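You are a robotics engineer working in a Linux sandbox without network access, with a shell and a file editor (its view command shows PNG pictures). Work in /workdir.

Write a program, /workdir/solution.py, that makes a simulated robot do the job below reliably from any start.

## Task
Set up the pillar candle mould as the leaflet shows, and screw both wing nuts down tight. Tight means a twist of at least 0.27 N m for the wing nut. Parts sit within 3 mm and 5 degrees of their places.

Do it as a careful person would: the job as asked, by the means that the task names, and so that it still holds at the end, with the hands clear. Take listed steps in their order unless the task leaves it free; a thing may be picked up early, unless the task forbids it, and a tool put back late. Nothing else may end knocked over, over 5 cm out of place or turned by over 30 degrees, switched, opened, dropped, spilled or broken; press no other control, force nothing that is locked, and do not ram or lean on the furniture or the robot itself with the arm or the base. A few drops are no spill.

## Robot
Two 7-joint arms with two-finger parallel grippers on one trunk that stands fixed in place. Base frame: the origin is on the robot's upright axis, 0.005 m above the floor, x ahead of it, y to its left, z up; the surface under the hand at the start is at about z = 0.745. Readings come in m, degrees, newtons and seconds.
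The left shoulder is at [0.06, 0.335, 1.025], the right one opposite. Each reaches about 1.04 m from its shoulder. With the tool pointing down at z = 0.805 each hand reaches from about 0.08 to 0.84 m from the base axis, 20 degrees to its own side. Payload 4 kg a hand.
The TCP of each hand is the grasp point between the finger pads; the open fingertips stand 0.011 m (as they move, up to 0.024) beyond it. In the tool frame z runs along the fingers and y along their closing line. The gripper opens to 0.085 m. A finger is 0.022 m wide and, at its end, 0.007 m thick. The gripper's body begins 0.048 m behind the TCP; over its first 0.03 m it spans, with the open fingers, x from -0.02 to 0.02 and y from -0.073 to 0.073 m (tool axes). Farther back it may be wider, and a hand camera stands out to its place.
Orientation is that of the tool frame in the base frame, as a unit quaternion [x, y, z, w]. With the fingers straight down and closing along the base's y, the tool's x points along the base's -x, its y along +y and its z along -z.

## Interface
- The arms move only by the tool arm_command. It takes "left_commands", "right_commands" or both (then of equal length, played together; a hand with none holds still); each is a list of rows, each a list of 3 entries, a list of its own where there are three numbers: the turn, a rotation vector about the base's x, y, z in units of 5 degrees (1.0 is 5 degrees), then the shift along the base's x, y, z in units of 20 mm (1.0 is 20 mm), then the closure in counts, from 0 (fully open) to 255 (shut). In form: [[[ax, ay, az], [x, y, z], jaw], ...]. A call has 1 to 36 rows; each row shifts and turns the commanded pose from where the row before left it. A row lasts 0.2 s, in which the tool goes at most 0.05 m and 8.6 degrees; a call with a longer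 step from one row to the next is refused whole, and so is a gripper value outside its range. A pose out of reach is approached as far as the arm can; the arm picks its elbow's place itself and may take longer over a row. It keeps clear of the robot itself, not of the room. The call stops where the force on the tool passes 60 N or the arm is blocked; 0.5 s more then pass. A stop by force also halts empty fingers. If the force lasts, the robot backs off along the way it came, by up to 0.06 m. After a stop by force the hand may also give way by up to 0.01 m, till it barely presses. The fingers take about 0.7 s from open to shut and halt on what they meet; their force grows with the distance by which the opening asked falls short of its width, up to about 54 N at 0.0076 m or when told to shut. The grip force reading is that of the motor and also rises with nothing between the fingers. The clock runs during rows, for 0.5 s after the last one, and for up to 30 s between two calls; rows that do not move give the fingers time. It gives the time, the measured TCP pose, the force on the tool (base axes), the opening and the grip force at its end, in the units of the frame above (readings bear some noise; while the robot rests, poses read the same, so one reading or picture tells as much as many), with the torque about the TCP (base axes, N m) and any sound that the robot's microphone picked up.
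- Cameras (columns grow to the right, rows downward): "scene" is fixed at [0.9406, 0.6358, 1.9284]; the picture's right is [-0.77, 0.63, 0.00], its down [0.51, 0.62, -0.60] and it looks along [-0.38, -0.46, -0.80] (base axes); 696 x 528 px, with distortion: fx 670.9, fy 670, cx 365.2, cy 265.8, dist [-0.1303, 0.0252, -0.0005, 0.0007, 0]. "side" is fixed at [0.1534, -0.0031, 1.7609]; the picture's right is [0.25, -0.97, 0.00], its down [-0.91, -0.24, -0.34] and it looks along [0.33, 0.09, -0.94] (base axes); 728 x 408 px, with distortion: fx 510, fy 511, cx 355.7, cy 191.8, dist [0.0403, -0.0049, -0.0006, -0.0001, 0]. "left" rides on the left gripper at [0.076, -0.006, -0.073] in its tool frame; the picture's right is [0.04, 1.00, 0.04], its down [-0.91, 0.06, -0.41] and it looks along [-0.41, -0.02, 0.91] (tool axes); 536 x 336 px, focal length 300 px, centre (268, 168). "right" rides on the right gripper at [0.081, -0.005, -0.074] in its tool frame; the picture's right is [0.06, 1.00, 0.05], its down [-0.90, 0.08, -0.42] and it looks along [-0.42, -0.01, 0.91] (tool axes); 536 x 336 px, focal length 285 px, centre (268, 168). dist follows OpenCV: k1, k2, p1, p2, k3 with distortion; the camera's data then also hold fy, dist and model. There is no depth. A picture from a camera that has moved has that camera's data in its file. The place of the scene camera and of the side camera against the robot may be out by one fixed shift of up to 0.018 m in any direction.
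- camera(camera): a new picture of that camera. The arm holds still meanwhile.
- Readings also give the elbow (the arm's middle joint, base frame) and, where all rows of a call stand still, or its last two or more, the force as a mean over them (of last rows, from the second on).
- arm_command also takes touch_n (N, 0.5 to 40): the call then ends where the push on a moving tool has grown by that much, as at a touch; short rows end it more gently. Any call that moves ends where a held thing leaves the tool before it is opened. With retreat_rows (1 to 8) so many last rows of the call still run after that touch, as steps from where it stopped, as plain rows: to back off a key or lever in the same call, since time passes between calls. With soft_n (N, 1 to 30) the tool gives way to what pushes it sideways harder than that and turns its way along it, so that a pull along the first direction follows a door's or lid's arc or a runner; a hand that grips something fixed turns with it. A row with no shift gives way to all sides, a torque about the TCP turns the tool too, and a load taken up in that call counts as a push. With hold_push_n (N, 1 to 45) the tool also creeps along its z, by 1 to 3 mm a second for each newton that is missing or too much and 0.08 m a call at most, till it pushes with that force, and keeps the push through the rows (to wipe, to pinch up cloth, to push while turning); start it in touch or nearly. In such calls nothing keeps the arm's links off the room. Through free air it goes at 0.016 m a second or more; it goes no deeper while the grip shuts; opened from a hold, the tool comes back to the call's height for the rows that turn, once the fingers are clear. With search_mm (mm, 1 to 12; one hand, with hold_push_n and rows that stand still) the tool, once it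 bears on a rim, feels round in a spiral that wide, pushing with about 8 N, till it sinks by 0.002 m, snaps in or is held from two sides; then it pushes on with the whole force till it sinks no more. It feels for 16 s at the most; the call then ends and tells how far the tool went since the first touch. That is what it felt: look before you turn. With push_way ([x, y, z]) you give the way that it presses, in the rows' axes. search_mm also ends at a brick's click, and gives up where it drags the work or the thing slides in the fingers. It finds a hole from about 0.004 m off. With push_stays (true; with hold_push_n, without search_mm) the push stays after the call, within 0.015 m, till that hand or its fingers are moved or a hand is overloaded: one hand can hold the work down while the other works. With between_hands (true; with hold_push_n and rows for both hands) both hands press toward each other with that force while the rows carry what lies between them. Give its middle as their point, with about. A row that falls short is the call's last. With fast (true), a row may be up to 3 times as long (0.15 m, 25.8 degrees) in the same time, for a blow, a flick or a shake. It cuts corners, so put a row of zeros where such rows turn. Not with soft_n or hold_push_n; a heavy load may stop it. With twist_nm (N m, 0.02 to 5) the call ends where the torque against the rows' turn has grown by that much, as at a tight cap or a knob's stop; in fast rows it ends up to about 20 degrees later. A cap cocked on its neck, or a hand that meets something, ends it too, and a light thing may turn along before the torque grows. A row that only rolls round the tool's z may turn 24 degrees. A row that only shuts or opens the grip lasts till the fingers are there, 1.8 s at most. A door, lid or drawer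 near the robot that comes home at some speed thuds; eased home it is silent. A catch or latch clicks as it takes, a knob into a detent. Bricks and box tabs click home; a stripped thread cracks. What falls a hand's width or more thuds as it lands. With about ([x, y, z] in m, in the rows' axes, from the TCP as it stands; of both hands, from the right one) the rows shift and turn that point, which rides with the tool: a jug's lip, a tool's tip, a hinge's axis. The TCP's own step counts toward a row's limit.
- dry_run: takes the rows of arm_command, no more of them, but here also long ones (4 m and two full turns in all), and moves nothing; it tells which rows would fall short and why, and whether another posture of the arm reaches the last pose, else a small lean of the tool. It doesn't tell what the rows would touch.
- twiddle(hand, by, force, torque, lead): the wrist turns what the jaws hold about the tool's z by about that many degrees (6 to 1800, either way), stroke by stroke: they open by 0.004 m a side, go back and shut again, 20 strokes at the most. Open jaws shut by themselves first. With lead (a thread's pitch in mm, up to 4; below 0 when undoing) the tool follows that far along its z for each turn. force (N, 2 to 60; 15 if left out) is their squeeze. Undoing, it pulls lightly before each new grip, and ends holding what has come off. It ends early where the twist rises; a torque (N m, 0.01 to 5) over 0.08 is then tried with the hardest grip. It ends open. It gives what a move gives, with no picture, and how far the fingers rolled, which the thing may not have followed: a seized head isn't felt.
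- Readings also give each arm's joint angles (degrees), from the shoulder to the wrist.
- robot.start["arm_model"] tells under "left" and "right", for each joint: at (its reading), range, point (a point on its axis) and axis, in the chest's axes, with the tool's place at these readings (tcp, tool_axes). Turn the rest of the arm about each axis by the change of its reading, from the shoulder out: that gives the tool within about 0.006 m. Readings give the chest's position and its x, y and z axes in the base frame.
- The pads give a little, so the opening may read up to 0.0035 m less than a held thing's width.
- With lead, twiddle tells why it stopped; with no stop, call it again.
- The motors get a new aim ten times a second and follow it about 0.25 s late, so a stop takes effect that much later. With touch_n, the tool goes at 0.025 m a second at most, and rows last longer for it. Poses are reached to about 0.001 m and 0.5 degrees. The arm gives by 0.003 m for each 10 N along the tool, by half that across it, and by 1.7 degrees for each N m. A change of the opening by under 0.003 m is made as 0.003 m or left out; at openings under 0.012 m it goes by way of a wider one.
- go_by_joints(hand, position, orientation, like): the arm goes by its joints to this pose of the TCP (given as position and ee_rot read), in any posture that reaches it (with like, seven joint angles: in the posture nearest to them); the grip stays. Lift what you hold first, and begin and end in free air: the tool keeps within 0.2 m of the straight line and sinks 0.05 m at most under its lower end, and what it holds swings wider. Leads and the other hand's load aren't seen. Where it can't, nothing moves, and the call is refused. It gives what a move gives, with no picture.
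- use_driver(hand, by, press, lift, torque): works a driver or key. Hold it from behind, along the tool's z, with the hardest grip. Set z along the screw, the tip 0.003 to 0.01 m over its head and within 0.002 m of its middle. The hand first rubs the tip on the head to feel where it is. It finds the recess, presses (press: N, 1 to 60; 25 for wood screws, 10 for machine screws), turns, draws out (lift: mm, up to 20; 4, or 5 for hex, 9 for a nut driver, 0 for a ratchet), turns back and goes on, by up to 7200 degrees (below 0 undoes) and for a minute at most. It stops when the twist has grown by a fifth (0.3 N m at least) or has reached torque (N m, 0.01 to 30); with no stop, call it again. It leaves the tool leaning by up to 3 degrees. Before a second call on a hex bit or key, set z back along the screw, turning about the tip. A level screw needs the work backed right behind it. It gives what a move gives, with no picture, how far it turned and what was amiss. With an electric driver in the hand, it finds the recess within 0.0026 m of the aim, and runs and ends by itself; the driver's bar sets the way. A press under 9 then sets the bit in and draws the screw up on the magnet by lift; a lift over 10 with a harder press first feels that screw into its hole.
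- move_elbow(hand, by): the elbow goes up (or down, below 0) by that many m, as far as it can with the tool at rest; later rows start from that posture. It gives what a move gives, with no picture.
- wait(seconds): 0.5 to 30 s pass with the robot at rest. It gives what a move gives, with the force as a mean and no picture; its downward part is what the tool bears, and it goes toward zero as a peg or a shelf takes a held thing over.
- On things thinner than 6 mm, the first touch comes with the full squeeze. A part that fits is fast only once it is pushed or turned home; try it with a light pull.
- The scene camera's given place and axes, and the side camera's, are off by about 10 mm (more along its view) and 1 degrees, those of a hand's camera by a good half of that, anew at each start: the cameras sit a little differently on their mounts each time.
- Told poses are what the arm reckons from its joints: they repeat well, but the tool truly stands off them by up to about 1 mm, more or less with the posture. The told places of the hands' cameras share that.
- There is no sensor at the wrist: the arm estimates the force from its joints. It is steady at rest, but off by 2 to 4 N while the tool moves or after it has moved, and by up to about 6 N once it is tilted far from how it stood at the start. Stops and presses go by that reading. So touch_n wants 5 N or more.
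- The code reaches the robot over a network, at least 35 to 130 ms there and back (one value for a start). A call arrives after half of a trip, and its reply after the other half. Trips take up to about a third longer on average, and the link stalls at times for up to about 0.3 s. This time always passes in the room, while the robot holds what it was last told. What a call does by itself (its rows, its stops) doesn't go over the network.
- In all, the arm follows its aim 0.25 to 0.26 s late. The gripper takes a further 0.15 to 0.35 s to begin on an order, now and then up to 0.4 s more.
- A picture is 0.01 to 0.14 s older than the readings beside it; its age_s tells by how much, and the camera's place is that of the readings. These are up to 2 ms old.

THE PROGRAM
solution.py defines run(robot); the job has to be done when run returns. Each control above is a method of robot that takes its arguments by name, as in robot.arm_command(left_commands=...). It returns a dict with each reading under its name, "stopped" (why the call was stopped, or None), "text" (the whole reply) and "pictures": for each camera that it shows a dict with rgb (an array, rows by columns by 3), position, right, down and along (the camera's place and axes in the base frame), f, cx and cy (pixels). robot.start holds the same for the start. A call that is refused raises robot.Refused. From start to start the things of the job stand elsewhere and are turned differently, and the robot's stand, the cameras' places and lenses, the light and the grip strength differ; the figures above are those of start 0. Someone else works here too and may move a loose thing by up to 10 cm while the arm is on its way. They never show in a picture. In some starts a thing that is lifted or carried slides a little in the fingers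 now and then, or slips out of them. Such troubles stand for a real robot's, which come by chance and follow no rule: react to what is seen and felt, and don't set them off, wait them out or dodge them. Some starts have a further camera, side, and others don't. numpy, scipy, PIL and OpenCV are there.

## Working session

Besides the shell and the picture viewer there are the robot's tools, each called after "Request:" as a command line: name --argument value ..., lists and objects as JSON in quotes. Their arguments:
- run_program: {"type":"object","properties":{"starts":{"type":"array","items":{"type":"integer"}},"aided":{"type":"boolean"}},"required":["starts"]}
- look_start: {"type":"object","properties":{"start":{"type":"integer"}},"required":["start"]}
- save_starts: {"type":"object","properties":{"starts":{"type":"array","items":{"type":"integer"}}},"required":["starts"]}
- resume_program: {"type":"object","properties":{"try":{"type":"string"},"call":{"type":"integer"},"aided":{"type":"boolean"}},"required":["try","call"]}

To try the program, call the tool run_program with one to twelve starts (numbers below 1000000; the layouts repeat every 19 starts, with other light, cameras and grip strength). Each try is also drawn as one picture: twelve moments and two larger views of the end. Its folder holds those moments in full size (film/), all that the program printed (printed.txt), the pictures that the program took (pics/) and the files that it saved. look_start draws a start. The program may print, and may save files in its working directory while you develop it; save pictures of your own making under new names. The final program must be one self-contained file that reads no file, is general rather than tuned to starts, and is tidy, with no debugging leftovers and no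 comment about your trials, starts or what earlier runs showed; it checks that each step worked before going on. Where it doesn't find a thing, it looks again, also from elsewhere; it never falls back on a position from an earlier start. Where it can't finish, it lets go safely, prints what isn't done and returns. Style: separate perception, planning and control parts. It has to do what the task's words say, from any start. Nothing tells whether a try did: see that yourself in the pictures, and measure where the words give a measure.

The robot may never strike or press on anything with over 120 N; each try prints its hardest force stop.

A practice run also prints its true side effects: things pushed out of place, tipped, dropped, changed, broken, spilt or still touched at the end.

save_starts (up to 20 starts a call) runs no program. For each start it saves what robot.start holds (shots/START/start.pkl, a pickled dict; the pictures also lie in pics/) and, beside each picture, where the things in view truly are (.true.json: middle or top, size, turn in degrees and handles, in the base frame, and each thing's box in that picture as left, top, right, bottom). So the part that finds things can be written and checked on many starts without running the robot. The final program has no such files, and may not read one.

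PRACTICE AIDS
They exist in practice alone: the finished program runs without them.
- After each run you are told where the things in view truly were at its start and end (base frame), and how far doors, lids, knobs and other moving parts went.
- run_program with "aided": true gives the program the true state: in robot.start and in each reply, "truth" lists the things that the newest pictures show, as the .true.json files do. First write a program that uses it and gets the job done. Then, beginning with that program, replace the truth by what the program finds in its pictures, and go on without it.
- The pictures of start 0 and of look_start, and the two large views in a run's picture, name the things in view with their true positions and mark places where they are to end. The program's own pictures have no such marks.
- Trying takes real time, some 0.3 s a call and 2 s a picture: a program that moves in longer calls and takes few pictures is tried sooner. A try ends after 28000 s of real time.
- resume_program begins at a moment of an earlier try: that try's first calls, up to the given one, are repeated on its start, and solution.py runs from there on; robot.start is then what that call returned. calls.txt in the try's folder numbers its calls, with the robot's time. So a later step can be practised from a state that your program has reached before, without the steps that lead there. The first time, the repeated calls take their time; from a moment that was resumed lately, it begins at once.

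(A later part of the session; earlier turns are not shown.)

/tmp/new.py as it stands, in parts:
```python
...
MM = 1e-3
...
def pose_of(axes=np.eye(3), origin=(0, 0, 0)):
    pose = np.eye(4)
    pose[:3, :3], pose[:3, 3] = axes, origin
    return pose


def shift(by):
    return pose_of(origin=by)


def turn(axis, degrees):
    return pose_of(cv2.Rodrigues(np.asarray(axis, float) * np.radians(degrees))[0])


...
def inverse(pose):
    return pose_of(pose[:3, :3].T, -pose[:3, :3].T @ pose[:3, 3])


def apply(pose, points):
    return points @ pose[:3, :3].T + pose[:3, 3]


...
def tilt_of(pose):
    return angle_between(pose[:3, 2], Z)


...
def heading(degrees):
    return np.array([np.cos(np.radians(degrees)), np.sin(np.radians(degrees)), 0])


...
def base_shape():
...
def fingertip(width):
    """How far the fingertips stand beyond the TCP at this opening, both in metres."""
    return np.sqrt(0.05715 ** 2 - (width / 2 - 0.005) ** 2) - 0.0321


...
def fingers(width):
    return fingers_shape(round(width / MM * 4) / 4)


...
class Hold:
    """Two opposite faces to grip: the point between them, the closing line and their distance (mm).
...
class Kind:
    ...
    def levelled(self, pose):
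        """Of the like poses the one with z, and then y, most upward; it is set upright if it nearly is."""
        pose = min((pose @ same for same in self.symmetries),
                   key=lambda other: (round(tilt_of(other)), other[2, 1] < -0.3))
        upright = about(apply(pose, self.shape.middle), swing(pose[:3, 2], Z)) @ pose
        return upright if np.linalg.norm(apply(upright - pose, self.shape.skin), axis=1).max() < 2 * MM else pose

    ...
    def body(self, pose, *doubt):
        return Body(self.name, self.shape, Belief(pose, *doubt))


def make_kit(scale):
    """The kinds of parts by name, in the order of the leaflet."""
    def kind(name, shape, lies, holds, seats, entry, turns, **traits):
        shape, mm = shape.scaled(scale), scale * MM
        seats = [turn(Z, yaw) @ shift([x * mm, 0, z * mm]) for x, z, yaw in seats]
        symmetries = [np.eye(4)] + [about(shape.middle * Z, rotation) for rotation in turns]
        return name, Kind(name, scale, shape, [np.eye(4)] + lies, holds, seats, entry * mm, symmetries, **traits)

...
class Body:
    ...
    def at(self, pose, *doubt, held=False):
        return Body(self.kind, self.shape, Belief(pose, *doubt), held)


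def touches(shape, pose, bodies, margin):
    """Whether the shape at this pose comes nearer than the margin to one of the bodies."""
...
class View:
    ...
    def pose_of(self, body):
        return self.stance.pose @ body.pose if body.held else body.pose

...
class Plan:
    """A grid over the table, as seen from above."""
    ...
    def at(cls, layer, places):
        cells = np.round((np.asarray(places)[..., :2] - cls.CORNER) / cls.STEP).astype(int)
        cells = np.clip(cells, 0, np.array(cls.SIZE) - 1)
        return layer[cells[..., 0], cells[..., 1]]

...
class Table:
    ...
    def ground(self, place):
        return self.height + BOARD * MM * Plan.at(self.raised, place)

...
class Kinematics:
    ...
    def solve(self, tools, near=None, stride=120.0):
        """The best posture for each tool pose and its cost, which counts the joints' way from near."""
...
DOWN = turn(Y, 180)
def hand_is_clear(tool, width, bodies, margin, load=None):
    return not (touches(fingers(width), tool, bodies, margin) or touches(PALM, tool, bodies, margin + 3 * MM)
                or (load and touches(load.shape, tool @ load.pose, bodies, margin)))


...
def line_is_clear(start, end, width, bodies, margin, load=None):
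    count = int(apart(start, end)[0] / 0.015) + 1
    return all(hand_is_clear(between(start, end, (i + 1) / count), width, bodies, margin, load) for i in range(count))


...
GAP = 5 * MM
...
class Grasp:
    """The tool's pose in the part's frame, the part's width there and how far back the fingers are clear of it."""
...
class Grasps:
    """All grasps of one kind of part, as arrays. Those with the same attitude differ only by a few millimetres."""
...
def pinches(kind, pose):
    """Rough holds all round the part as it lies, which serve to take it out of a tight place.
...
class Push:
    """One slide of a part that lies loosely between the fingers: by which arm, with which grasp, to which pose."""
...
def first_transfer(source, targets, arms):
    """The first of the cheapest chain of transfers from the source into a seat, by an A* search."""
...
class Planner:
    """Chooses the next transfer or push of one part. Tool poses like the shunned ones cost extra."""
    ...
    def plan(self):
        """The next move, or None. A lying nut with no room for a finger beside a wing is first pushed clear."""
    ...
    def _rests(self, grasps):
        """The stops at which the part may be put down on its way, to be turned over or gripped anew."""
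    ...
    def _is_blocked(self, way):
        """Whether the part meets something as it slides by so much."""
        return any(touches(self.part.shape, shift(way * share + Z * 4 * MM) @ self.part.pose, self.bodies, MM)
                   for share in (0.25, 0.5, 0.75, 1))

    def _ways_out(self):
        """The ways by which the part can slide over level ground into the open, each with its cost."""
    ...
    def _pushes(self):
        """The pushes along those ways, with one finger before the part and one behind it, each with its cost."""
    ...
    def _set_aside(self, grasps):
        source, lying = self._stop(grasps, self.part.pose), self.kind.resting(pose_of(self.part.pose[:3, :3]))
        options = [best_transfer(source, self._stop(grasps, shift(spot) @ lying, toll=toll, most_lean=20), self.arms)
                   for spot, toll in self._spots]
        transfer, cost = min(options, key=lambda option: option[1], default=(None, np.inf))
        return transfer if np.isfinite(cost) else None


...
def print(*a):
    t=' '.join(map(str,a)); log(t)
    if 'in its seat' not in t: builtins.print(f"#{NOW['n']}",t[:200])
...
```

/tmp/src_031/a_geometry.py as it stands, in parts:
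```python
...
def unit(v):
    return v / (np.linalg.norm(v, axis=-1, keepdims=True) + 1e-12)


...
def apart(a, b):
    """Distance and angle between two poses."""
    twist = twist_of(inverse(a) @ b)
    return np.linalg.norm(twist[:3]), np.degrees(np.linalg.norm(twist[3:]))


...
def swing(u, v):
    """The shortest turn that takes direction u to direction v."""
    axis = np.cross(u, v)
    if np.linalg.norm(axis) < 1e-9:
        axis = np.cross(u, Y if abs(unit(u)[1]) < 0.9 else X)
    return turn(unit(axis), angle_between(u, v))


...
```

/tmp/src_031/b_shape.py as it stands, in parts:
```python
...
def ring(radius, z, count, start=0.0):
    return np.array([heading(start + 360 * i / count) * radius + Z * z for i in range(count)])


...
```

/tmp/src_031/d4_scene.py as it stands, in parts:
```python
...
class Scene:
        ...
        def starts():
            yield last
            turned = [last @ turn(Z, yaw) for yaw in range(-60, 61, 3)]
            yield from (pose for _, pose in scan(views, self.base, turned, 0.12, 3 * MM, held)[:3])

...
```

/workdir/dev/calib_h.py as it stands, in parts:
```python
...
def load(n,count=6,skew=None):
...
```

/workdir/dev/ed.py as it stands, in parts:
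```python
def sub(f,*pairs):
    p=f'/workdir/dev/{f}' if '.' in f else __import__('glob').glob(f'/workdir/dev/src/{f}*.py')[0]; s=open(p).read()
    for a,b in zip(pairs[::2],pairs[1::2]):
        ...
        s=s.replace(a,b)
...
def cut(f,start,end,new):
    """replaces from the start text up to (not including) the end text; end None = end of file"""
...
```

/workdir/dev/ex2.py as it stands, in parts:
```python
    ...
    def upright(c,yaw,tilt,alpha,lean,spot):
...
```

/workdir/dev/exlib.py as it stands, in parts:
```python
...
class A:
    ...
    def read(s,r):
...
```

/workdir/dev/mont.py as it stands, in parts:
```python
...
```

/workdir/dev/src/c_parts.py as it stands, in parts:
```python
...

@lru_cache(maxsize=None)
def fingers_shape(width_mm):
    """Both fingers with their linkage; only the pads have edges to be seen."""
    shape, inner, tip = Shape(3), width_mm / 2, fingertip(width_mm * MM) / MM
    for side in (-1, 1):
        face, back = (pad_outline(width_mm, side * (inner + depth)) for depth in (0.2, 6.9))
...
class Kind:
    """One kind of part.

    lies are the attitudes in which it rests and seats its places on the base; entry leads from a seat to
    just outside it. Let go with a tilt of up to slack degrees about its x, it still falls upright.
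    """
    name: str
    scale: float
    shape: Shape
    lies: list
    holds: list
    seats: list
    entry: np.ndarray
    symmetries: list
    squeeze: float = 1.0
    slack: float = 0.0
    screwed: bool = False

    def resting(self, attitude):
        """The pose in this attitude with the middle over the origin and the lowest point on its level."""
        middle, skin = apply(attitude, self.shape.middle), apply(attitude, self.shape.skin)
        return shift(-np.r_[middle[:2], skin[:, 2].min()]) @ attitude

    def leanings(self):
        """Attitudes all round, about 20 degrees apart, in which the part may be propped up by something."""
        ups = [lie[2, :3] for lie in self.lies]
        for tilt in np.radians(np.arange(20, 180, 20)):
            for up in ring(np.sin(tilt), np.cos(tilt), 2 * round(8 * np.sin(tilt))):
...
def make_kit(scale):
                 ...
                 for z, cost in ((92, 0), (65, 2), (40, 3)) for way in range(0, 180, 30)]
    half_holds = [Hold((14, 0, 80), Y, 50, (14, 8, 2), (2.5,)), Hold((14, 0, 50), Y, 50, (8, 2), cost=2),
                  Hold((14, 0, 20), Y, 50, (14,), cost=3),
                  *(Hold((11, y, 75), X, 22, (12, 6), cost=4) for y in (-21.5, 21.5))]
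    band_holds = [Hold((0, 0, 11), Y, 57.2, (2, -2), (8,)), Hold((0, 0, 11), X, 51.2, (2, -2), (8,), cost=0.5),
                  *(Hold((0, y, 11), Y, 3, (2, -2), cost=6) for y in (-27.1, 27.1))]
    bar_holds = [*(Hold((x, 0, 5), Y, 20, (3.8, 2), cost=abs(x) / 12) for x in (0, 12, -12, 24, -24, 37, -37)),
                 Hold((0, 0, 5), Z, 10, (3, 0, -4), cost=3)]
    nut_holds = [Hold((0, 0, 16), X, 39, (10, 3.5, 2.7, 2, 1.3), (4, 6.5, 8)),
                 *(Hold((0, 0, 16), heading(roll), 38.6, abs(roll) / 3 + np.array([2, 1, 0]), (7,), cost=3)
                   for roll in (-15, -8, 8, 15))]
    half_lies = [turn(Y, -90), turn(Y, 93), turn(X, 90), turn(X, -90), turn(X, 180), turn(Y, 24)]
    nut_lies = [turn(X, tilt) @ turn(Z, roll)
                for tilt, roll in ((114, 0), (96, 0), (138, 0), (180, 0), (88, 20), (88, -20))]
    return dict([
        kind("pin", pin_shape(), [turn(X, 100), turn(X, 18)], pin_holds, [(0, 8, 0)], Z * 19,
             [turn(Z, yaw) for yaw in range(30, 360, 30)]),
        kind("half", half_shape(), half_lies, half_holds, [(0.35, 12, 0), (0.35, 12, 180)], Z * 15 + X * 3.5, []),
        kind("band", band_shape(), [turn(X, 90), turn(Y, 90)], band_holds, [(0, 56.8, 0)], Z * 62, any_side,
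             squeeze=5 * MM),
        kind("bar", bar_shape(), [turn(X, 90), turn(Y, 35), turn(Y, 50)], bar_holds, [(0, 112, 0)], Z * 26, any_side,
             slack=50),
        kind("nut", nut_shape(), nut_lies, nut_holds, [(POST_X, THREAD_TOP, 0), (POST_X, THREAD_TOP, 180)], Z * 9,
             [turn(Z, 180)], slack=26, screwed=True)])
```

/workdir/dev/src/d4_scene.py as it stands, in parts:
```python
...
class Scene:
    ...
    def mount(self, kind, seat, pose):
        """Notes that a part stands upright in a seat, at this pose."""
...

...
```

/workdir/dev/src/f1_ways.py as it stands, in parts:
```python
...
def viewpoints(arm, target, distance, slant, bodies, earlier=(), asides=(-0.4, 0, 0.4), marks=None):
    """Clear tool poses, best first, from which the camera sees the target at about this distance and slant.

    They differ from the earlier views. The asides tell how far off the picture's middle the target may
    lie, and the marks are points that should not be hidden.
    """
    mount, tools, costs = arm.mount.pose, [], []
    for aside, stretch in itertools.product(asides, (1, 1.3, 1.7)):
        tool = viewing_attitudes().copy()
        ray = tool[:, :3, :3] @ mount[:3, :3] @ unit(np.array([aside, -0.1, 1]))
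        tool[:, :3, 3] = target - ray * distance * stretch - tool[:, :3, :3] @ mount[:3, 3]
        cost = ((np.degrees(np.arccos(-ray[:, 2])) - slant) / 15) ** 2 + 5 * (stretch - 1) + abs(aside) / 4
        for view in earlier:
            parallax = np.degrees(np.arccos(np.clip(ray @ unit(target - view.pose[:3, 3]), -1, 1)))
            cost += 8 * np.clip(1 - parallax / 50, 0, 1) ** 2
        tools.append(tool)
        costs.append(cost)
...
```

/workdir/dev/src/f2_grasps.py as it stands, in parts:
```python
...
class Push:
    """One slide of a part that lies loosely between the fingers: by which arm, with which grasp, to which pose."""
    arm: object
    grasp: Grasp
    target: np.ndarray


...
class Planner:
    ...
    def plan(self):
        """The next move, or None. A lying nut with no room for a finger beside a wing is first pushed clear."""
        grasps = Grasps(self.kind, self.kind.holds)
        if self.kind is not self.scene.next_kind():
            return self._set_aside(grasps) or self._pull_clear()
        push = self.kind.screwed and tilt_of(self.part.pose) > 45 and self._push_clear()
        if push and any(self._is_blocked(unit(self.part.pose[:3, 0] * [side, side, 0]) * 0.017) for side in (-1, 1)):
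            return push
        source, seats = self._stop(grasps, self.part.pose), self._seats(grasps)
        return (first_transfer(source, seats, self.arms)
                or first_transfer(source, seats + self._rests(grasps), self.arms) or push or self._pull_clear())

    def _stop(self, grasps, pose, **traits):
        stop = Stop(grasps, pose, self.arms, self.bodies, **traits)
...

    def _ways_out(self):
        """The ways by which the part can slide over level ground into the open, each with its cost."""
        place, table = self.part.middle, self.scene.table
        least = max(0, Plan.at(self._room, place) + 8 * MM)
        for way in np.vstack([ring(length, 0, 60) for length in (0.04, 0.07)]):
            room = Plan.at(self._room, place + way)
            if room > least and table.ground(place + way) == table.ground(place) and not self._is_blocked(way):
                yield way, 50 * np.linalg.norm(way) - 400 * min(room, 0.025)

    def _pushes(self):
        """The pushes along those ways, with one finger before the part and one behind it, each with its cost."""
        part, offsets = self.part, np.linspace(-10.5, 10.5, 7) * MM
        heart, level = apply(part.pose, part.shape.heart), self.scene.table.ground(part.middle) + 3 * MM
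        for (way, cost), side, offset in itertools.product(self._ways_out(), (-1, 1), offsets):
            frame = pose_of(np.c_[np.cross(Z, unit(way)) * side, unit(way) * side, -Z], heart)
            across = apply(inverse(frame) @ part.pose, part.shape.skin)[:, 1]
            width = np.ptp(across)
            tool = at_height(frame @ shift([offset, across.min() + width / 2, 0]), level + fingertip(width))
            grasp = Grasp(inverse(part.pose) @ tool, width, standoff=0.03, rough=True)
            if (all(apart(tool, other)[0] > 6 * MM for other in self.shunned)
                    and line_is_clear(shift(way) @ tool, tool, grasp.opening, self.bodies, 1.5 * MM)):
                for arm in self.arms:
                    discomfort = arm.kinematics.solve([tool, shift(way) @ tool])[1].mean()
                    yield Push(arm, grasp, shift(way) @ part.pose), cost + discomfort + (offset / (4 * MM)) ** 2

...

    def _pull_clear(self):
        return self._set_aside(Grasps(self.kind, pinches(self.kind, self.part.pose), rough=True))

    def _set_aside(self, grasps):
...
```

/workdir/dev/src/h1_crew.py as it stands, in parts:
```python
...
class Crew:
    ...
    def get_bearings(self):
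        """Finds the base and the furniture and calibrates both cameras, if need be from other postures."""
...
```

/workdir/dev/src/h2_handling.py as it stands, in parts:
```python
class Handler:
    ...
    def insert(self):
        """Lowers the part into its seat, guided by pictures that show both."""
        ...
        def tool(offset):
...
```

```bash
cd /workdir && cat dev/load.py; cat > dev/fallscene.py <<'E'
"""fallscene.py RUN: pickles the scene and arms of a taped try as they are before the first step"""
import sys,glob,pickle
sys.modules['sol']=type(sys)('sol'); G=sys.modules['sol'].__dict__
exec(''.join(open(f).read() for f in sorted(glob.glob('/workdir/dev/src/*.py'))),G)
d=pickle.load(open(f'/workdir/runs/{sys.argv[1]}/tape.pkl','rb')); rec=list(d['rec'])
class R:
    class Refused(Exception): pass
    start=d['start']
    def __getattr__(s,n):
        def call(**k):
            m,_,r=rec.pop(0); assert m==n
            if isinstance(r,str): raise R.Refused(r)
            return r
        return call
crew=G['Crew'](R()); scene=crew.get_bearings(); scene.survey=[]
for a in crew.arms: a.robot=None
pickle.dump((scene,crew.arms),open(f'/tmp/scene_{sys.argv[1]}.pkl','wb')); print('ok',scene.scale)
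E
python dev/fallscene.py 058_start177 & python dev/fallscene.py 058_start145; wait
cat > dev/fall.py <<'E'
"""fall.py KIND COUNT: poses against the base in which a part comes to rest after falling near the mould"""
import sys,glob,pickle,numpy as np
from scipy import ndimage
G={'__name__':'__main__'}; exec(''.join(open(f).read() for f in sorted(glob.glob('/workdir/dev/src/*.py'))[:3]),globals())
kit=make_kit(1.0); name=sys.argv[1]; order=[('pin',0),('half',0),('half',1),('band',0),('bar',0),('nut',0)]
stage={'pin':0,'half':1,'half2':2,'band':3,'bar':4,'nut':5}[name]; kind=kit[order[stage][0]]
fixed=[(base_shape(),np.eye(4))]+[(kit[n].shape,kit[n].seats[s]) for n,s in order[:stage]]
def field(bodies,lo,hi,floor):
    ax=[np.arange(a,b)*MM for a,b in zip(lo,hi)]; P=np.stack(np.meshgrid(*ax,indexing='ij'),-1); occ=(P[...,2]<0)&floor
    for sh,pose in bodies:
        L=apply(inverse(pose),P.reshape(-1,3)); ends=list(sh.starts[1:])+[len(sh.planes)]; o=np.zeros(len(L),bool)
        for a,b,c in zip(sh.starts,ends,sh.corners):
            i=np.flatnonzero(((L>c.min(0)-MM)&(L<c.max(0)+MM)).all(1)); o[i]|=(L[i]@sh.planes[a:b,:3].T+sh.planes[a:b,3]).max(1)<0.2*MM
        occ|=o.reshape(occ.shape)
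    D=np.where(occ,0.5-ndimage.distance_transform_edt(occ),ndimage.distance_transform_edt(~occ)-0.5)*MM
    N=np.stack(np.gradient(ndimage.gaussian_filter(D,.7)),-1); N/=np.linalg.norm(N,axis=-1,keepdims=True)+1e-12
    def f(p):
        q=p/MM-lo; i=np.clip(np.rint(q).astype(int),0,np.array(D.shape)-1); t=tuple(i.T); n=N[t]
        inside=(abs(q-i)<1).all(1); d=np.where(inside,D[t]+((q-i)*n).sum(1)*MM,p[:,2] if floor else 1)
        return d,np.where(inside[:,None],n,Z)
    return f,P[occ]
world,_=field(fixed,np.array([-95,-58,-6]),np.array([95,58,140]),True)
own,mass=field([(kind.shape,np.eye(4))],(kind.shape.bounds[0]/MM-4).astype(int),(kind.shape.bounds[1]/MM+5).astype(int),False)
com=mass.mean(0); C=np.cov(mass.T); I=np.eye(3)*np.trace(C)-C; skin=kind.shape.skin-com; skin=skin[::max(1,len(skin)//500)]
wskin=np.vstack([apply(p,s.skin) for s,p in fixed]); wskin=wskin[world(wskin)[0]>-1.2*MM][::2]
rng=np.random.default_rng(int(sys.argv[3]) if len(sys.argv)>3 else 0); out=[]
for _ in range(int(sys.argv[2])):
    r=rng.uniform(.005,.09); seat=kind.seats[order[stage][1]]
    T=shift(heading(rng.uniform(0,360))*r+seat[:3,:3]@kind.entry)@seat@turn(Z,rng.normal()*r*400)@turn(heading(rng.uniform(0,360)),rng.normal()*8)
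    while world(apply(T,kind.shape.skin))[0].min()<8*MM: T=shift(Z*.005)@T
    x,R=apply(T,com),T[:3,:3]; v=rng.normal(size=3)*[.08,.08,0]; w=rng.normal(size=3); dt=1e-3; calm=0
    for k in range(2500):
        v[2]-=9.81*dt; p=skin@R.T; d,n=world(x+p); m=d<0; P,D,N=p[m],d[m],n[m]
        q=wskin-x; q=q[(q*q).sum(1)<(kind.shape.radius*1.6)**2]; d,n=own(q@R+com); m=d<0; P,D,N=np.r_[P,q[m]],np.r_[D,d[m]],np.r_[N,-n[m]@R.T]
        if len(D):
            W=R@np.linalg.inv(I)@R.T; lam=np.zeros((len(D),3)); c=np.cross(P,N); kn=(1+((c@W)*c).sum(1))*len(D)*.6; kt=(1+np.linalg.eigvalsh(W)[-1]*np.minimum((P*P).sum(1),4*np.linalg.eigvalsh(I)[0]))*len(D)*.8
            for it in range(6):
                u=v+np.cross(w,P); un=(u*N).sum(1); ln=np.maximum(0,(lam*N).sum(1)+(np.minimum(-D*60,.1)-un)/kn)
                lt=lam-(lam*N).sum(1)[:,None]*N-(u-un[:,None]*N)/kt[:,None]; lt*=np.minimum(1,.4*ln/(np.linalg.norm(lt,axis=1)+1e-12))[:,None]
                dl=ln[:,None]*N+lt-lam; lam+=dl; v=v+dl.sum(0); w=w+W@np.cross(P,dl).sum(0)
            w*=.995
        x=x+v*dt; R=Rotation.from_rotvec(w*dt).as_matrix()@R
        calm=calm+1 if np.linalg.norm(v)+np.linalg.norm(w)*.03<.025 else 0
        if calm>120: break
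    T=pose_of(R,x-R@com)
    if np.isfinite(T).all() and np.linalg.norm(x[:2])<.2: out.append(T)
pickle.dump((order[:stage],kind.name,out),open(f'/tmp/fall_{name}.pkl','wb'))
print(name,len(out),' '.join(f"({apply(T,kind.shape.middle)[0]/MM:.0f},{apply(T,kind.shape.middle)[1]/MM:.0f},{apply(T,kind.shape.middle)[2]/MM:.0f} t{tilt_of(T):.0f})" for T in out[:30]))
E
export OMP_NUM_THREADS=1 OPENBLAS_NUM_THREADS=1; time (python dev/fall.py bar 80 & python dev/fall.py band 50; wait)
```

```text
import sys,pickle,json,os,glob,time
sys.path.insert(0,'/workdir/dev')
for f in sorted(glob.glob('/workdir/dev/src/*.py')): exec(compile(open(f).read(),f,'exec'))
from mont import mont
np.set_printoptions(precision=2,suppress=True,linewidth=200)
def draw(v,bodies,k=3,pad=20,size=None,others=(),full=False):
    px=[v.outline(b,others)[1] for b in bodies]; P=np.vstack(px+[np.zeros((0,2))])
    if full: lo,hi=np.array([0,0]),np.array([536,336])
    elif not len(P): return np.zeros((10,10,3),'u1')
    else: lo=np.maximum(P.min(0)-pad,0).astype(int); hi=np.minimum(P.max(0)+pad,[535,335]).astype(int)
    if size: k=size/(hi-lo).max()
    im=cv2.resize(np.ascontiguousarray(v.rgb[lo[1]:hi[1],lo[0]:hi[0],::-1]),None,fx=k,fy=k,interpolation=cv2.INTER_CUBIC)
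    for p in (P-lo+0.5)*k-0.5: cv2.circle(im,(int(p[0]*16),int(p[1]*16)),10,(0,255,0),-1,cv2.LINE_AA,4)
    return im
NAME={'base':'mould base','half':'mould half','pin':'wick pin','band':'clamp band','bar':'top bar','nut':'wing nut','leaflet':'mould leaflet'}
exec(open('/workdir/dev/truthlib.py').read())
class NS:
    def __init__(s,**k): s.__dict__.update(k)
def dataset(s):
    d=pickle.load(open(glob.glob(f'/workdir/runs/0[12][890]_start{s}/log.pkl')[0] if s!=20 else '/workdir/runs/019_start20/log.pkl','rb'))
    mounts={h:Belief(m,7,0.7) for h,m in d['mounts'].items()}; views=[]
    for l in d['log']:
        v=View(l['pic'],mounts[l['side']],l['width']); v.tag=l['tag']; v.side=l['side']; v.truth=l['truth']; v.log=l; views.append(v)
    k=[t for t in d['truth'] if t['name']=='mould base'][0]['size'][0]/0.17
    return NS(views=views,mounts=mounts,k=k,truth=d['truth'],start=d['start'],bodies=[b for b in (true_body(t,k) for t in d['truth']) if b],
              of=lambda tag,side=None:[v for v in views if v.tag==tag and side in(None,v.side)])
def calibrated(s):
    D=dataset(s); c=pickle.load(open(f'/workdir/dev/cal/{s}.pkl','rb'))
    for h,m in D.mounts.items(): m.pose=c['mounts'][h]
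    D.scale=c['k']; D.base=Body('base',true_shape('base',c['k']),Belief(c['base'])); D.z=c['base'][2,3]
    D.true=lambda kind:[b for b in D.bodies if b.kind==kind]
    return D
ok 0.9331866410348236
ok 0.9317255056814014
band 50 (12,84,11 t0) (4,-9,120 t21) (-47,-74,18 t12) (-77,11,24 t0) (53,-99,11 t180) (-19,-4,115 t40) (75,-96,26 t90) (-10,-118,11 t180) (97,-51,18 t167) (49,-105,11 t180) (58,15,28 t10) (-3,123,11 t180) (34,-112,11 t180) (-2,-7,120 t12) (49,-118,11 t180) (-77,-3,25 t10) (53,-117,11 t180) (-85,106,26 t90) (-14,-19,108 t55) (-31,93,11 t0) (-58,15,28 t10) (-3,-25,116 t29) (112,30,18 t12) (-25,-130,11 t180) (-17,18,108 t54) (-4,-120,11 t180) (-17,10,113 t46) (-1,-23,116 t18) (-82,-96,26 t90) (-7,-23,114 t41)
bar 80 (-2,84,5 t0) (-1,-96,5 t180) (-45,-77,5 t180) (-71,-96,5 t0) (60,-95,5 t0) (-20,-0,133 t4) (55,-95,5 t180) (44,-95,5 t0) (99,-69,5 t180) (36,-69,15 t172) (82,100,5 t180) (-13,73,5 t180) (31,-67,5 t0) (-8,-101,5 t180) (-8,-14,122 t21) (-89,-1,22 t80) (45,-29,23 t39) (-27,-60,13 t21) (-7,-16,117 t0) (-17,20,117 t0) (-62,17,68 t91) (-3,-83,5 t180) (101,28,5 t180) (12,-72,10 t90) (5,74,5 t0) (16,-88,5 t180) (-29,78,5 t180) (8,-69,5 t180) (-8,-14,125 t19) (5,-64,5 t180)
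real	0m33.272s
user	0m50.887s
sys	0m0.539s
```

```bash
cd /workdir && export OMP_NUM_THREADS=1 OPENBLAS_NUM_THREADS=1; (python dev/fall.py bar 120; python dev/fall.py nut 80) | cut -c1-10 & (python dev/fall.py pin 40; python dev/fall.py half 40; python dev/fall.py half2 40) | cut -c1-10; wait
cat > dev/fallplan.py <<'E'
"""fallplan.py SCENE KIND...: whether the planner finds a move for the fallen parts"""
import sys,glob,pickle,time,os
sys.modules['sol']=sys.modules['__main__']
exec(''.join(open(f).read() for f in sorted(glob.glob('/workdir/dev/src/*.py'))))
for name in sys.argv[2:]:
    scene,arms=pickle.load(open(f'/tmp/scene_{sys.argv[1]}.pkl','rb')); done,kn,poses=pickle.load(open(f'/tmp/fall_{name}.pkl','rb')); kind=scene.kit[kn]
    if name=='bar': poses=[shift(np.array([x,y,z])*MM)@turn(Z,a)@turn(X,t)@shift(-Z*5*MM) for x,y,z,a,t in ((-9,-32,30,-2,90),(0,31,30,0,90),(0,43,22,0,90),(0,-43,22,0,90),(0,36,25,0,0),(0,-36,25,0,0),(40,0,25,90,0),(34,0,30,90,90),(0,54,10,0,90),(0,-59,5,0,0),(0,59,5,0,0))]+poses
    for n,s in done: scene.mount(scene.kit[n],s,scene.base.pose@scene.kit[n].seats[s])
    only=f'/tmp/none_{sys.argv[1]}_{name}.pkl'; idx=pickle.load(open(only,'rb')) if os.environ.get('ONLY') else range(len(poses)); none=[]; t0=time.time(); res=[]
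    for i in idx:
        T=poses[i].copy(); T[:3,3]*=scene.scale; part=kind.body(kind.levelled(scene.base.pose@T)); scene.loose=[part]; t1=time.time()
        m=Planner(scene,part,arms,[]).plan(); c=apply(poses[i],kind.shape.middle/scene.scale)/MM
        res.append('none' if not m else 'push' if isinstance(m,Push) else 'rough' if m.grasp.rough else 'ok')
        if not m: none.append(i)
        if not m or os.environ.get('ONLY'): print(' ',i,res[-1],c.round(),'x',T[:3,0].round(1),'z',T[:3,2].round(1),f'{time.time()-t1:.0f}s',*([(m.grasp.tool[:3,3]/MM).round(),f'w{m.grasp.width/MM:.0f} lean {180-tilt_of(part.pose@m.grasp.tool):.0f}'] if m else []),flush=True)
    if not os.environ.get('ONLY'): pickle.dump(none,open(only,'wb'))
    print(sys.argv[1],name,{r:res.count(r) for r in set(res)},f'{time.time()-t0:.0f}s',flush=True)
E
python dev/fallplan.py 058_start177 bar band nut pin half half2 > /tmp/fp177.txt 2>&1 & python dev/fallplan.py 058_start145 bar band nut pin half half2 > /tmp/fp145.txt 2>&1; wait; cat /tmp/fp177.txt /tmp/fp145.txt
```

```text
pin 39 (-6
half 40 (4
half2 40 (
bar 120 (-
nut 80 (85
Still running in the background as job /tmp/bash_jobs.1000/0a1de0fdbd84 (pid 21031).
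```

```bash
cat /tmp/fp177.txt /tmp/fp145.txt | sed 's/  */ /g'
```

```text
 0 none [ -9. -32. 30.] x [ 1. -0. 0.] z [-0. -1. 0.] 2s
 1 none [ 0. 31. 30.] x [1. 0. 0.] z [ 0. -1. 0.] 2s
 2 none [ 0. 43. 22.] x [1. 0. 0.] z [ 0. -1. 0.] 2s
 3 none [ 0. -43. 22.] x [1. 0. 0.] z [ 0. -1. 0.] 2s
 4 none [ 0. 36. 25.] x [1. 0. 0.] z [0. 0. 1.] 1s
 5 none [ 0. -36. 25.] x [1. 0. 0.] z [0. 0. 1.] 2s
 6 none [40. 0. 25.] x [0. 1. 0.] z [0. 0. 1.] 1s
 7 none [34. 0. 30.] x [0. 1. 0.] z [ 1. -0. 0.] 2s
 8 none [ 0. 54. 10.] x [1. 0. 0.] z [ 0. -1. 0.] 2s
 9 none [ 0. -59. 5.] x [1. 0. 0.] z [0. 0. 1.] 2s
 10 none [ 0. 59. 5.] x [1. 0. 0.] z [0. 0. 1.] 2s
 13 none [-45. -77. 5.] x [ 1. -0.2 0. ] z [ 0. -0. -1.] 3s
 22 none [-13. 73. 5.] x [1. 0.1 0. ] z [ 0. 0. -1.] 2s
 23 none [ 31. -67. 5.] x [ 1. 0. -0.] z [0. 0. 1.] 2s
 34 none [ 12. -72. 10.] x [ 1. 0.1 -0. ] z [-0.1 1. 0. ] 2s
 35 none [ 5. 74. 5.] x [ 1. -0. 0.] z [-0. 0. 1.] 2s
 37 none [-29. 78. 5.] x [ 1. 0.1 -0. ] z [ 0. -0. -1.] 3s
 38 none [ 8. -69. 5.] x [ 1. 0.1 -0. ] z [-0. -0. -1.] 2s
 40 none [ 5. -64. 5.] x [ 1. -0.1 0. ] z [-0. -0. -1.] 2s
 44 none [-10. 80. 5.] x [1. 0.1 0. ] z [ 0. -0. -1.] 3s
 45 none [58. 73. 5.] x [ 1. -0.1 -0. ] z [-0. -0. -1.] 2s
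 50 none [10. 68. 10.] x [ 1. -0.1 -0. ] z [-0.1 -1. -0. ] 2s
 51 none [43. 59. 5.] x [ 1. -0. 0.] z [ 0. 0. -1.] 2s
 52 none [ 65. -74. 5.] x [ 1. 0.3 -0. ] z [-0. 0. 1.] 3s
 55 none [-41. 84. 5.] x [1. 0.3 0. ] z [ 0. 0. -1.] 3s
 59 none [ 23. -80. 5.] x [ 1. 0.2 -0. ] z [-0. -0. -1.] 3s
 64 none [-13. -68. 5.] x [ 1. 0.1 -0. ] z [0. 0. 1.] 2s
 65 none [-25. -80. 5.] x [ 1. -0.1 0. ] z [-0. -0. -1.] 3s
 67 none [ 41. -77. 5.] x [ 1. -0. -0.] z [0. 0. 1.] 3s
 99 none [ 16. -67. 5.] x [ 1. -0. 0.] z [0. 0. 1.] 2s
 101 none [12. 77. 5.] x [ 1. 0. -0.] z [ 0. -0. -1.] 2s
 107 none [-9. 65. 5.] x [1. 0.1 0. ] z [ 0. 0. -1.] 2s
 110 none [ 11. -63. 10.] x [ 1. 0.1 -0. ] z [ 0.1 -1. 0. ] 2s
 126 none [-29. -75. 5.] x [ 1. -0.2 0. ] z [-0. 0. 1.] 3s
 127 none [-50. 73. 5.] x [ 1. 0. -0.] z [0. 0. 1.] 2s
058_start177 bar {'ok': 90, 'none': 35, 'rough': 6} 157s
058_start177 band {'ok': 50} 41s
 16 none [153. -40. 7.] x [-0.8 -0.6 0.2] z [ 0.6 -0.8 -0.1] 7s
 65 none [ 66. -12. 19.] x [ 0.9 0.3 -0.2] z [-0.3 0.9 -0.1] 4s
058_start177 nut {'push': 14, 'none': 2, 'rough': 15, 'ok': 49} 429s
058_start177 pin {'ok': 38, 'rough': 1} 56s
058_start177 half {'ok': 32, 'rough': 8} 26s
 31 none [133. -8. 13.] x [-0. -0.1 -1. ] z [ 0.1 1. -0.1] 1s
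058_start177 half2 {'ok': 30, 'none': 1, 'rough': 9} 40s
 0 none [ -9. -32. 30.] x [ 1. -0. 0.] z [-0. -1. 0.] 2s
 1 none [ 0. 31. 30.] x [1. 0. 0.] z [ 0. -1. 0.] 2s
 2 none [ 0. 43. 22.] x [1. 0. 0.] z [ 0. -1. 0.] 2s
 3 none [ 0. -43. 22.] x [1. 0. 0.] z [ 0. -1. 0.] 2s
 4 none [ 0. 36. 25.] x [1. 0. 0.] z [0. 0. 1.] 2s
 5 none [ 0. -36. 25.] x [1. 0. 0.] z [0. 0. 1.] 2s
 6 none [40. 0. 25.] x [0. 1. 0.] z [0. 0. 1.] 2s
 7 none [34. 0. 30.] x [0. 1. 0.] z [ 1. -0. 0.] 2s
 8 none [ 0. 54. 10.] x [1. 0. 0.] z [ 0. -1. 0.] 2s
 9 none [ 0. -59. 5.] x [1. 0. 0.] z [0. 0. 1.] 2s
 10 none [ 0. 59. 5.] x [1. 0. 0.] z [0. 0. 1.] 2s
 13 none [-45. -77. 5.] x [ 1. -0.2 0. ] z [ 0. -0. -1.] 3s
 22 none [-13. 73. 5.] x [1. 0.1 0. ] z [ 0. 0. -1.] 2s
 23 none [ 31. -67. 5.] x [ 1. 0. -0.] z [0. 0. 1.] 2s
 34 none [ 12. -72. 10.] x [ 1. 0.1 -0. ] z [-0.1 1. 0. ] 2s
 35 none [ 5. 74. 5.] x [ 1. -0. 0.] z [-0. 0. 1.] 2s
 37 none [-29. 78. 5.] x [ 1. 0.1 -0. ] z [ 0. -0. -1.] 3s
 38 none [ 8. -69. 5.] x [ 1. 0.1 -0. ] z [-0. -0. -1.] 2s
 40 none [ 5. -64. 5.] x [ 1. -0.1 0. ] z [-0. -0. -1.] 2s
 44 none [-10. 80. 5.] x [1. 0.1 0. ] z [ 0. -0. -1.] 3s
 45 none [58. 73. 5.] x [ 1. -0.1 -0. ] z [-0. -0. -1.] 3s
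 50 none [10. 68. 10.] x [ 1. -0.1 -0. ] z [-0.1 -1. -0. ] 2s
 51 none [43. 59. 5.] x [ 1. -0. 0.] z [ 0. 0. -1.] 2s
 52 none [ 65. -74. 5.] x [ 1. 0.3 -0. ] z [-0. 0. 1.] 3s
 55 none [-41. 84. 5.] x [1. 0.3 0. ] z [ 0. 0. -1.] 3s
 59 none [ 23. -80. 5.] x [ 1. 0.2 -0. ] z [-0. -0. -1.] 3s
 64 none [-13. -68. 5.] x [ 1. 0.1 -0. ] z [0. 0. 1.] 2s
 65 none [-25. -80. 5.] x [ 1. -0.1 0. ] z [-0. -0. -1.] 3s
 67 none [ 41. -77. 5.] x [ 1. -0. -0.] z [0. 0. 1.] 2s
 99 none [ 16. -67. 5.] x [ 1. -0. 0.] z [0. 0. 1.] 2s
 101 none [12. 77. 5.] x [ 1. 0. -0.] z [ 0. -0. -1.] 2s
 107 none [-9. 65. 5.] x [1. 0.1 0. ] z [ 0. 0. -1.] 2s
 110 none [ 11. -63. 10.] x [ 1. 0.1 -0. ] z [ 0.1 -1. 0. ] 2s
 126 none [-29. -75. 5.] x [ 1. -0.2 0. ] z [-0. 0. 1.] 3s
 127 none [-50. 73. 5.] x [ 1. 0. -0.] z [0. 0. 1.] 2s
058_start145 bar {'none': 35, 'ok': 86, 'rough': 10} 172s
 10 none [58. 15. 28.] x [ 1. 0.1 -0.2] z [0.2 0. 1. ] 1s
058_start145 band {'none': 1, 'ok': 48, 'rough': 1} 38s
 6 none [110. -12. 7.] x [-0.8 -0.5 -0.2] z [-0.5 0.9 -0.1] 5s
 36 none [ 95. -41. 9.] x [ 0.5 -0.7 -0.4] z [-0.8 -0.6 0.1] 6s
 42 none [98. -3. 9.] x [-0.6 -0.8 -0. ] z [ 0.5 -0.4 -0.7] 4s
 55 none [105. 12. 7.] x [-0.6 0.7 0.2] z [ 0.7 0.7 -0.1] 5s
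 65 none [ 66. -12. 19.] x [ 0.9 0.3 -0.2] z [-0.3 0.9 -0.1] 4s
058_start145 nut {'push': 12, 'ok': 50, 'none': 5, 'rough': 13} 396s
058_start145 pin {'ok': 38, 'rough': 1} 47s
058_start145 half {'ok': 34, 'rough': 6} 25s
058_start145 half2 {'ok': 31, 'rough': 9} 42s
```

```bash
cd /workdir && export OMP_NUM_THREADS=1 OPENBLAS_NUM_THREADS=1; grep -n "^def " dev/src/a_geometry.py | tr '\n' ' '; python - <<'E'
import sys; sys.path.insert(0,'dev')
from ed import *
sub('c_parts','''    just outside it. Let go with a tilt of up to slack degrees about its x, it still falls upright.
''','''    just outside it. Let go with a tilt of up to slack degrees about its x, it still falls upright.
    ends are further holds, good only for taking it out of a tight place.
''','''    screwed: bool = False

''','''    screwed: bool = False
    ends: tuple = ()

''','''    nut_holds = [Hold((0, 0, 16), X''','''    bar_ends = tuple(Hold((x, 0, 5), closing, width, (3.5, 0), (4, 8), cost=abs(x) / 12)
                     for x in (37, -37, 52, -52, 66, -66) for closing, width in ((Y, 20), (Z, 10)))
    nut_holds = [Hold((0, 0, 16), X''','''             slack=50),''','''             slack=50, ends=bar_ends),''')
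sub('f1_ways','''@lru_cache(maxsize=None)
def viewing_attitudes():
    leans = [np.eye(4)] + [turn(heading(way), lean) for lean in (20, 40) for way in range(0, 360, 45)]
    return np.array([lean @ turn(Z, roll) @ DOWN for lean in leans for roll in range(0, 360, 30)])
''','''@lru_cache(maxsize=None)
def downward_attitudes(roll_step):
    leans = [np.eye(4)] + [turn(heading(way), lean) for lean in (20, 40) for way in range(0, 360, 45)]
    return np.array([lean @ turn(Z, roll) @ DOWN for lean in leans for roll in range(0, 360, roll_step)])
''','viewing_attitudes().copy()','downward_attitudes(30).copy()')
sub('f2','''    """One slide of a part that lies loosely between the fingers: by which arm, with which grasp, to which pose."""''',
'''    """One slide of a part that lies between or before the fingers: by which arm, with which grasp, to which pose."""''',
'''        return (first_transfer(source, seats, self.arms)
                or first_transfer(source, seats + self._rests(grasps), self.arms) or push or self._pull_clear())
''','''        return (first_transfer(source, seats, self.arms)
                or first_transfer(source, seats + self._rests(grasps), self.arms)
                or push or self._pull_clear() or self._shove_clear())
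''')
cut('f2','    def _ways_out(self):','    def _pushes(self):','''    def _ways_out(self, ways, least_room):
        """Those of the ways by which the part can slide over level ground to more room, each with its cost."""
        place, table = self.part.middle, self.scene.table
        least = max(least_room, Plan.at(self._room, place) + 8 * MM)
        for way in ways:
            room = Plan.at(self._room, place + way)
            if room > least and table.ground(place + way) == table.ground(place) and not self._is_blocked(way):
                yield way, 50 * np.linalg.norm(way) - 400 * min(room, 0.025)

    def _can_sweep(self, tool, way, opening):
        """Whether the hand has room to go this way from a pose at which it has not failed before."""
        return (all(apart(tool, other)[0] > 6 * MM for other in self.shunned)
                and hand_is_clear(tool, opening, self.bodies, 1.5 * MM)
                and line_is_clear(shift(way) @ tool, tool, opening, self.bodies, 1.5 * MM))

''')
sub('f2','''        """The pushes along those ways, with one finger''','''        """The pushes into the open with one finger''',
'''        for (way, cost), side, offset in itertools.product(self._ways_out(), (-1, 1), offsets):
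''','''        ways = self._ways_out(np.vstack([ring(length, 0, 60) for length in (0.04, 0.07)]), 0)
        for (way, cost), side, offset in itertools.product(ways, (-1, 1), offsets):
''','''            if (all(apart(tool, other)[0] > 6 * MM for other in self.shunned)
                    and line_is_clear(shift(way) @ tool, tool, grasp.opening, self.bodies, 1.5 * MM)):
''','''            if self._can_sweep(tool, way, grasp.opening):
''','''    def _pull_clear(self):
        return self._set_aside(Grasps(self.kind, pinches(self.kind, self.part.pose), rough=True))
''','''    def _behind(self, attitude, way):
        """The tool pose in this attitude with both fingertips close behind the part, to shove it this way."""
        part, hand, ahead = self.part, fingers(2 * GAP), unit(way)
        skin, heart = apply(part.pose, part.shape.skin), apply(part.pose, part.shape.heart)
        rear = skin[np.argsort(skin @ ahead)[:len(skin) // 5]]
        tool = shift(heart + ahead * ((rear[0] - heart) @ ahead)) @ attitude @ shift(-Z * fingertip(2 * GAP))
        tool = shift(Z * (rear[:, 2].min() + 3 * MM - apply(tool, hand.skin)[:, 2].min())) @ tool
        while touches(hand, tool, [part], 3 * MM):
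            tool = shift(-ahead * 3 * MM) @ tool
        return tool

    def _shove_clear(self):
        """A push with shut fingers, for a part that they can't get round; the hand leans if it has to."""
        part = self.part
        yaw = np.degrees(np.arctan2(part.pose[1, 0], part.pose[0, 0]))
        ways = [heading(yaw + angle) * length for angle in range(0, 360, 9) for length in (0.04, 0.08)]
        options = [(cost + ((180 - tilt_of(attitude)) / 20) ** 2, way, swing(X, unit(way)) @ attitude)
                   for way, cost in self._ways_out(ways, -np.inf) for attitude in downward_attitudes(90)
                   if attitude[0, 2] > -0.01]
        for _, way, attitude in sorted(options, key=lambda option: option[0]):
            tool = self._behind(attitude, way)
            if self._can_sweep(tool, way, 2 * GAP):
                discomforts = [arm.kinematics.solve([tool, shift(way) @ tool])[1].mean() for arm in self.arms]
                if np.isfinite(min(discomforts)):
                    grasp = Grasp(inverse(part.pose) @ tool, 0.0, standoff=0.03, rough=True)
                    return Push(self.arms[np.argmin(discomforts)], grasp, shift(way) @ part.pose)
        return None

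    def _pull_clear(self):
        return self._set_aside(Grasps(self.kind, [*self.kind.ends, *pinches(self.kind, self.part.pose)], rough=True))
''')
E
grep -n "def swing" -A 9 dev/src/a_geometry.py; grep -n "def ring" -A 3 dev/src/b_shape.py
ONLY=1 timeout 550 python dev/fallplan.py 058_start177 bar band nut half2 > /tmp/fp177b.txt 2>&1 & ONLY=1 timeout 550 python dev/fallplan.py 058_start145 bar band nut > /tmp/fp145b.txt 2>&1; wait; cat /tmp/fp177b.txt /tmp/fp145b.txt | sed 's/  */ /g; s/ x \[.*\] z \[[^]]*\]//'
```

```text
35:def unit(v): 39:def pose_of(axes=np.eye(3), origin=(0, 0, 0)): 45:def shift(by): 49:def turn(axis, degrees): 53:def at_height(pose, height): 57:def inverse(pose): 61:def apply(pose, points): 65:def nudge(twist): 70:def twist_of(pose): 74:def apart(a, b): 80:def angle_between(u, v): 84:def tilt_of(pose): 88:def swing(u, v): 96:def about(point, rotation): 100:def heading(degrees): 88:def swing(u, v):
89-    """The shortest turn that takes direction u to direction v."""
90-    axis = np.cross(u, v)
91-    if np.linalg.norm(axis) < 1e-9:
92-        axis = np.cross(u, Y if abs(unit(u)[1]) < 0.9 else X)
93-    return turn(unit(axis), angle_between(u, v))
94-
95-
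96-def about(point, rotation):
97-    return shift(point) @ rotation @ shift(-point)
129:def ring(radius, z, count, start=0.0):
130-    return np.array([heading(start + 360 * i / count) * radius + Z * z for i in range(count)])
131-
132-
 0 none [ -9. -32. 30.] 3s
 1 none [ 0. 31. 30.] 2s
 2 none [ 0. 43. 22.] 2s
 3 none [ 0. -43. 22.] 3s
 4 none [ 0. 36. 25.] 2s
 5 none [ 0. -36. 25.] 2s
 6 none [40. 0. 25.] 1s
 7 none [34. 0. 30.] 2s
 8 none [ 0. 54. 10.] 3s
 9 push [ 0. -59. 5.] 2s [88. -2. 30.] w0 lean 40
 10 push [ 0. 59. 5.] 2s [88. 2. 30.] w0 lean 40
 13 push [-45. -77. 5.] 3s [-87. 5. 31.] w0 lean 20
 22 push [-13. 73. 5.] 2s [ 86. -11. 30.] w0 lean 40
 23 push [ 31. -67. 5.] 2s [86. 11. 30.] w0 lean 40
 34 push [ 12. -72. 10.] 3s [96. 20. 6.] w0 lean 40
 35 push [ 5. 74. 5.] 2s [ 86. -11. 30.] w0 lean 40
 37 push [-29. 78. 5.] 3s [ 86. -11. 30.] w0 lean 40
 38 push [ 8. -69. 5.] 3s [88. -2. 30.] w0 lean 40
 40 none [ 5. -64. 5.] 3s
 44 push [-10. 80. 5.] 3s [-86. -11. 30.] w0 lean 40
 45 push [58. 73. 5.] 2s [ 84. -18. 31.] w0 lean 20
 50 push [10. 68. 10.] 3s [87. 21. 3.] w0 lean 40
 51 push [43. 59. 5.] 2s [ 86. -11. 30.] w0 lean 40
 52 push [ 65. -74. 5.] 3s [63. 26. 30.] w0 lean 40
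 55 push [-41. 84. 5.] 3s [-93. -6. 30.] w0 lean 20
 59 push [ 23. -80. 5.] 3s [94. -1. 29.] w0 lean 40
 64 push [-13. -68. 5.] 3s [88. -2. 30.] w0 lean 40
 65 push [-25. -80. 5.] 4s [81. 23. 30.] w0 lean 40
 67 push [ 41. -77. 5.] 3s [63. 26. 30.] w0 lean 40
 99 push [ 16. -67. 5.] 3s [86. 11. 30.] w0 lean 40
 101 push [12. 77. 5.] 3s [ 92. -13. 29.] w0 lean 40
 107 push [-9. 65. 5.] 2s [-88. 2. 30.] w0 lean 40
 110 push [ 11. -63. 10.] 3s [87. 21. 8.] w0 lean 40
 126 push [-29. -75. 5.] 4s [81. 23. 30.] w0 lean 40
 127 push [-50. 73. 5.] 3s [-63. -26. 30.] w0 lean 40
058_start177 bar {'none': 10, 'push': 25} 91s
058_start177 band {} 0s
 16 none [153. -40. 7.] 7s
 65 none [ 66. -12. 19.] 5s
058_start177 nut {'none': 2} 12s
 31 none [133. -8. 13.] 1s
058_start177 half2 {'none': 1} 1s
 0 none [ -9. -32. 30.] 3s
 1 none [ 0. 31. 30.] 3s
 2 push [ 0. 43. 22.] 3s [-93. 20. 18.] w0 lean 40
 3 push [ 0. -43. 22.] 3s [-96. 20. 6.] w0 lean 40
 4 none [ 0. 36. 25.] 2s
 5 none [ 0. -36. 25.] 2s
 6 none [40. 0. 25.] 2s
 7 none [34. 0. 30.] 2s
 8 none [ 0. 54. 10.] 3s
 9 push [ 0. -59. 5.] 3s [88. -2. 30.] w0 lean 40
 10 push [ 0. 59. 5.] 2s [-88. 2. 30.] w0 lean 40
 13 push [-45. -77. 5.] 3s [-92. 13. 29.] w0 lean 40
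 22 push [-13. 73. 5.] 2s [-86. -11. 30.] w0 lean 40
 23 push [ 31. -67. 5.] 3s [-94. -1. 29.] w0 lean 40
 34 push [ 12. -72. 10.] 3s [-85. 21. -5.] w0 lean 40
 35 push [ 5. 74. 5.] 2s [-86. -11. 30.] w0 lean 40
 37 push [-29. 78. 5.] 3s [-81. -23. 30.] w0 lean 40
 38 push [ 8. -69. 5.] 2s [-86. 11. 30.] w0 lean 40
 40 none [ 5. -64. 5.] 3s
 44 push [-10. 80. 5.] 3s [-86. -11. 30.] w0 lean 40
 45 push [58. 73. 5.] 3s [ 63. -26. 30.] w0 lean 40
 50 push [10. 68. 10.] 3s [87. 21. 3.] w0 lean 40
 51 push [43. 59. 5.] 3s [ 84. -18. 31.] w0 lean 20
 52 push [ 65. -74. 5.] 3s [85. 14. 28.] w0 lean 0
 55 push [-41. 84. 5.] 3s [-93. -6. 30.] w0 lean 20
 59 push [ 23. -80. 5.] 3s [-63. 26. 30.] w0 lean 40
 64 push [-13. -68. 5.] 2s [-86. 11. 30.] w0 lean 40
 65 push [-25. -80. 5.] 3s [-86. 11. 30.] w0 lean 40
 67 push [ 41. -77. 5.] 3s [91. 14. 28.] w0 lean 0
 99 push [ 16. -67. 5.] 3s [-88. -2. 30.] w0 lean 40
 101 push [12. 77. 5.] 3s [-93. -6. 30.] w0 lean 20
 107 push [-9. 65. 5.] 3s [-88. 2. 30.] w0 lean 40
 110 push [ 11. -63. 10.] 3s [87. 21. 8.] w0 lean 40
 126 push [-29. -75. 5.] 4s [-94. -1. 29.] w0 lean 40
 127 push [-50. 73. 5.] 3s [-63. -26. 30.] w0 lean 40
058_start145 bar {'none': 8, 'push': 27} 96s
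 10 none [58. 15. 28.] 1s
058_start145 band {'none': 1} 1s
 6 push [110. -12. 7.] 6s [-23. 25. 42.] w0 lean 20
 36 none [ 95. -41. 9.] 7s
 42 push [98. -3. 9.] 6s [ 30. 1. -24.] w0 lean 40
 55 push [105. 12. 7.] 5s [29. 28. 19.] w0 lean 20
 65 none [ 66. -12. 19.] 5s
058_start145 nut {'none': 2, 'push': 3} 28s
```

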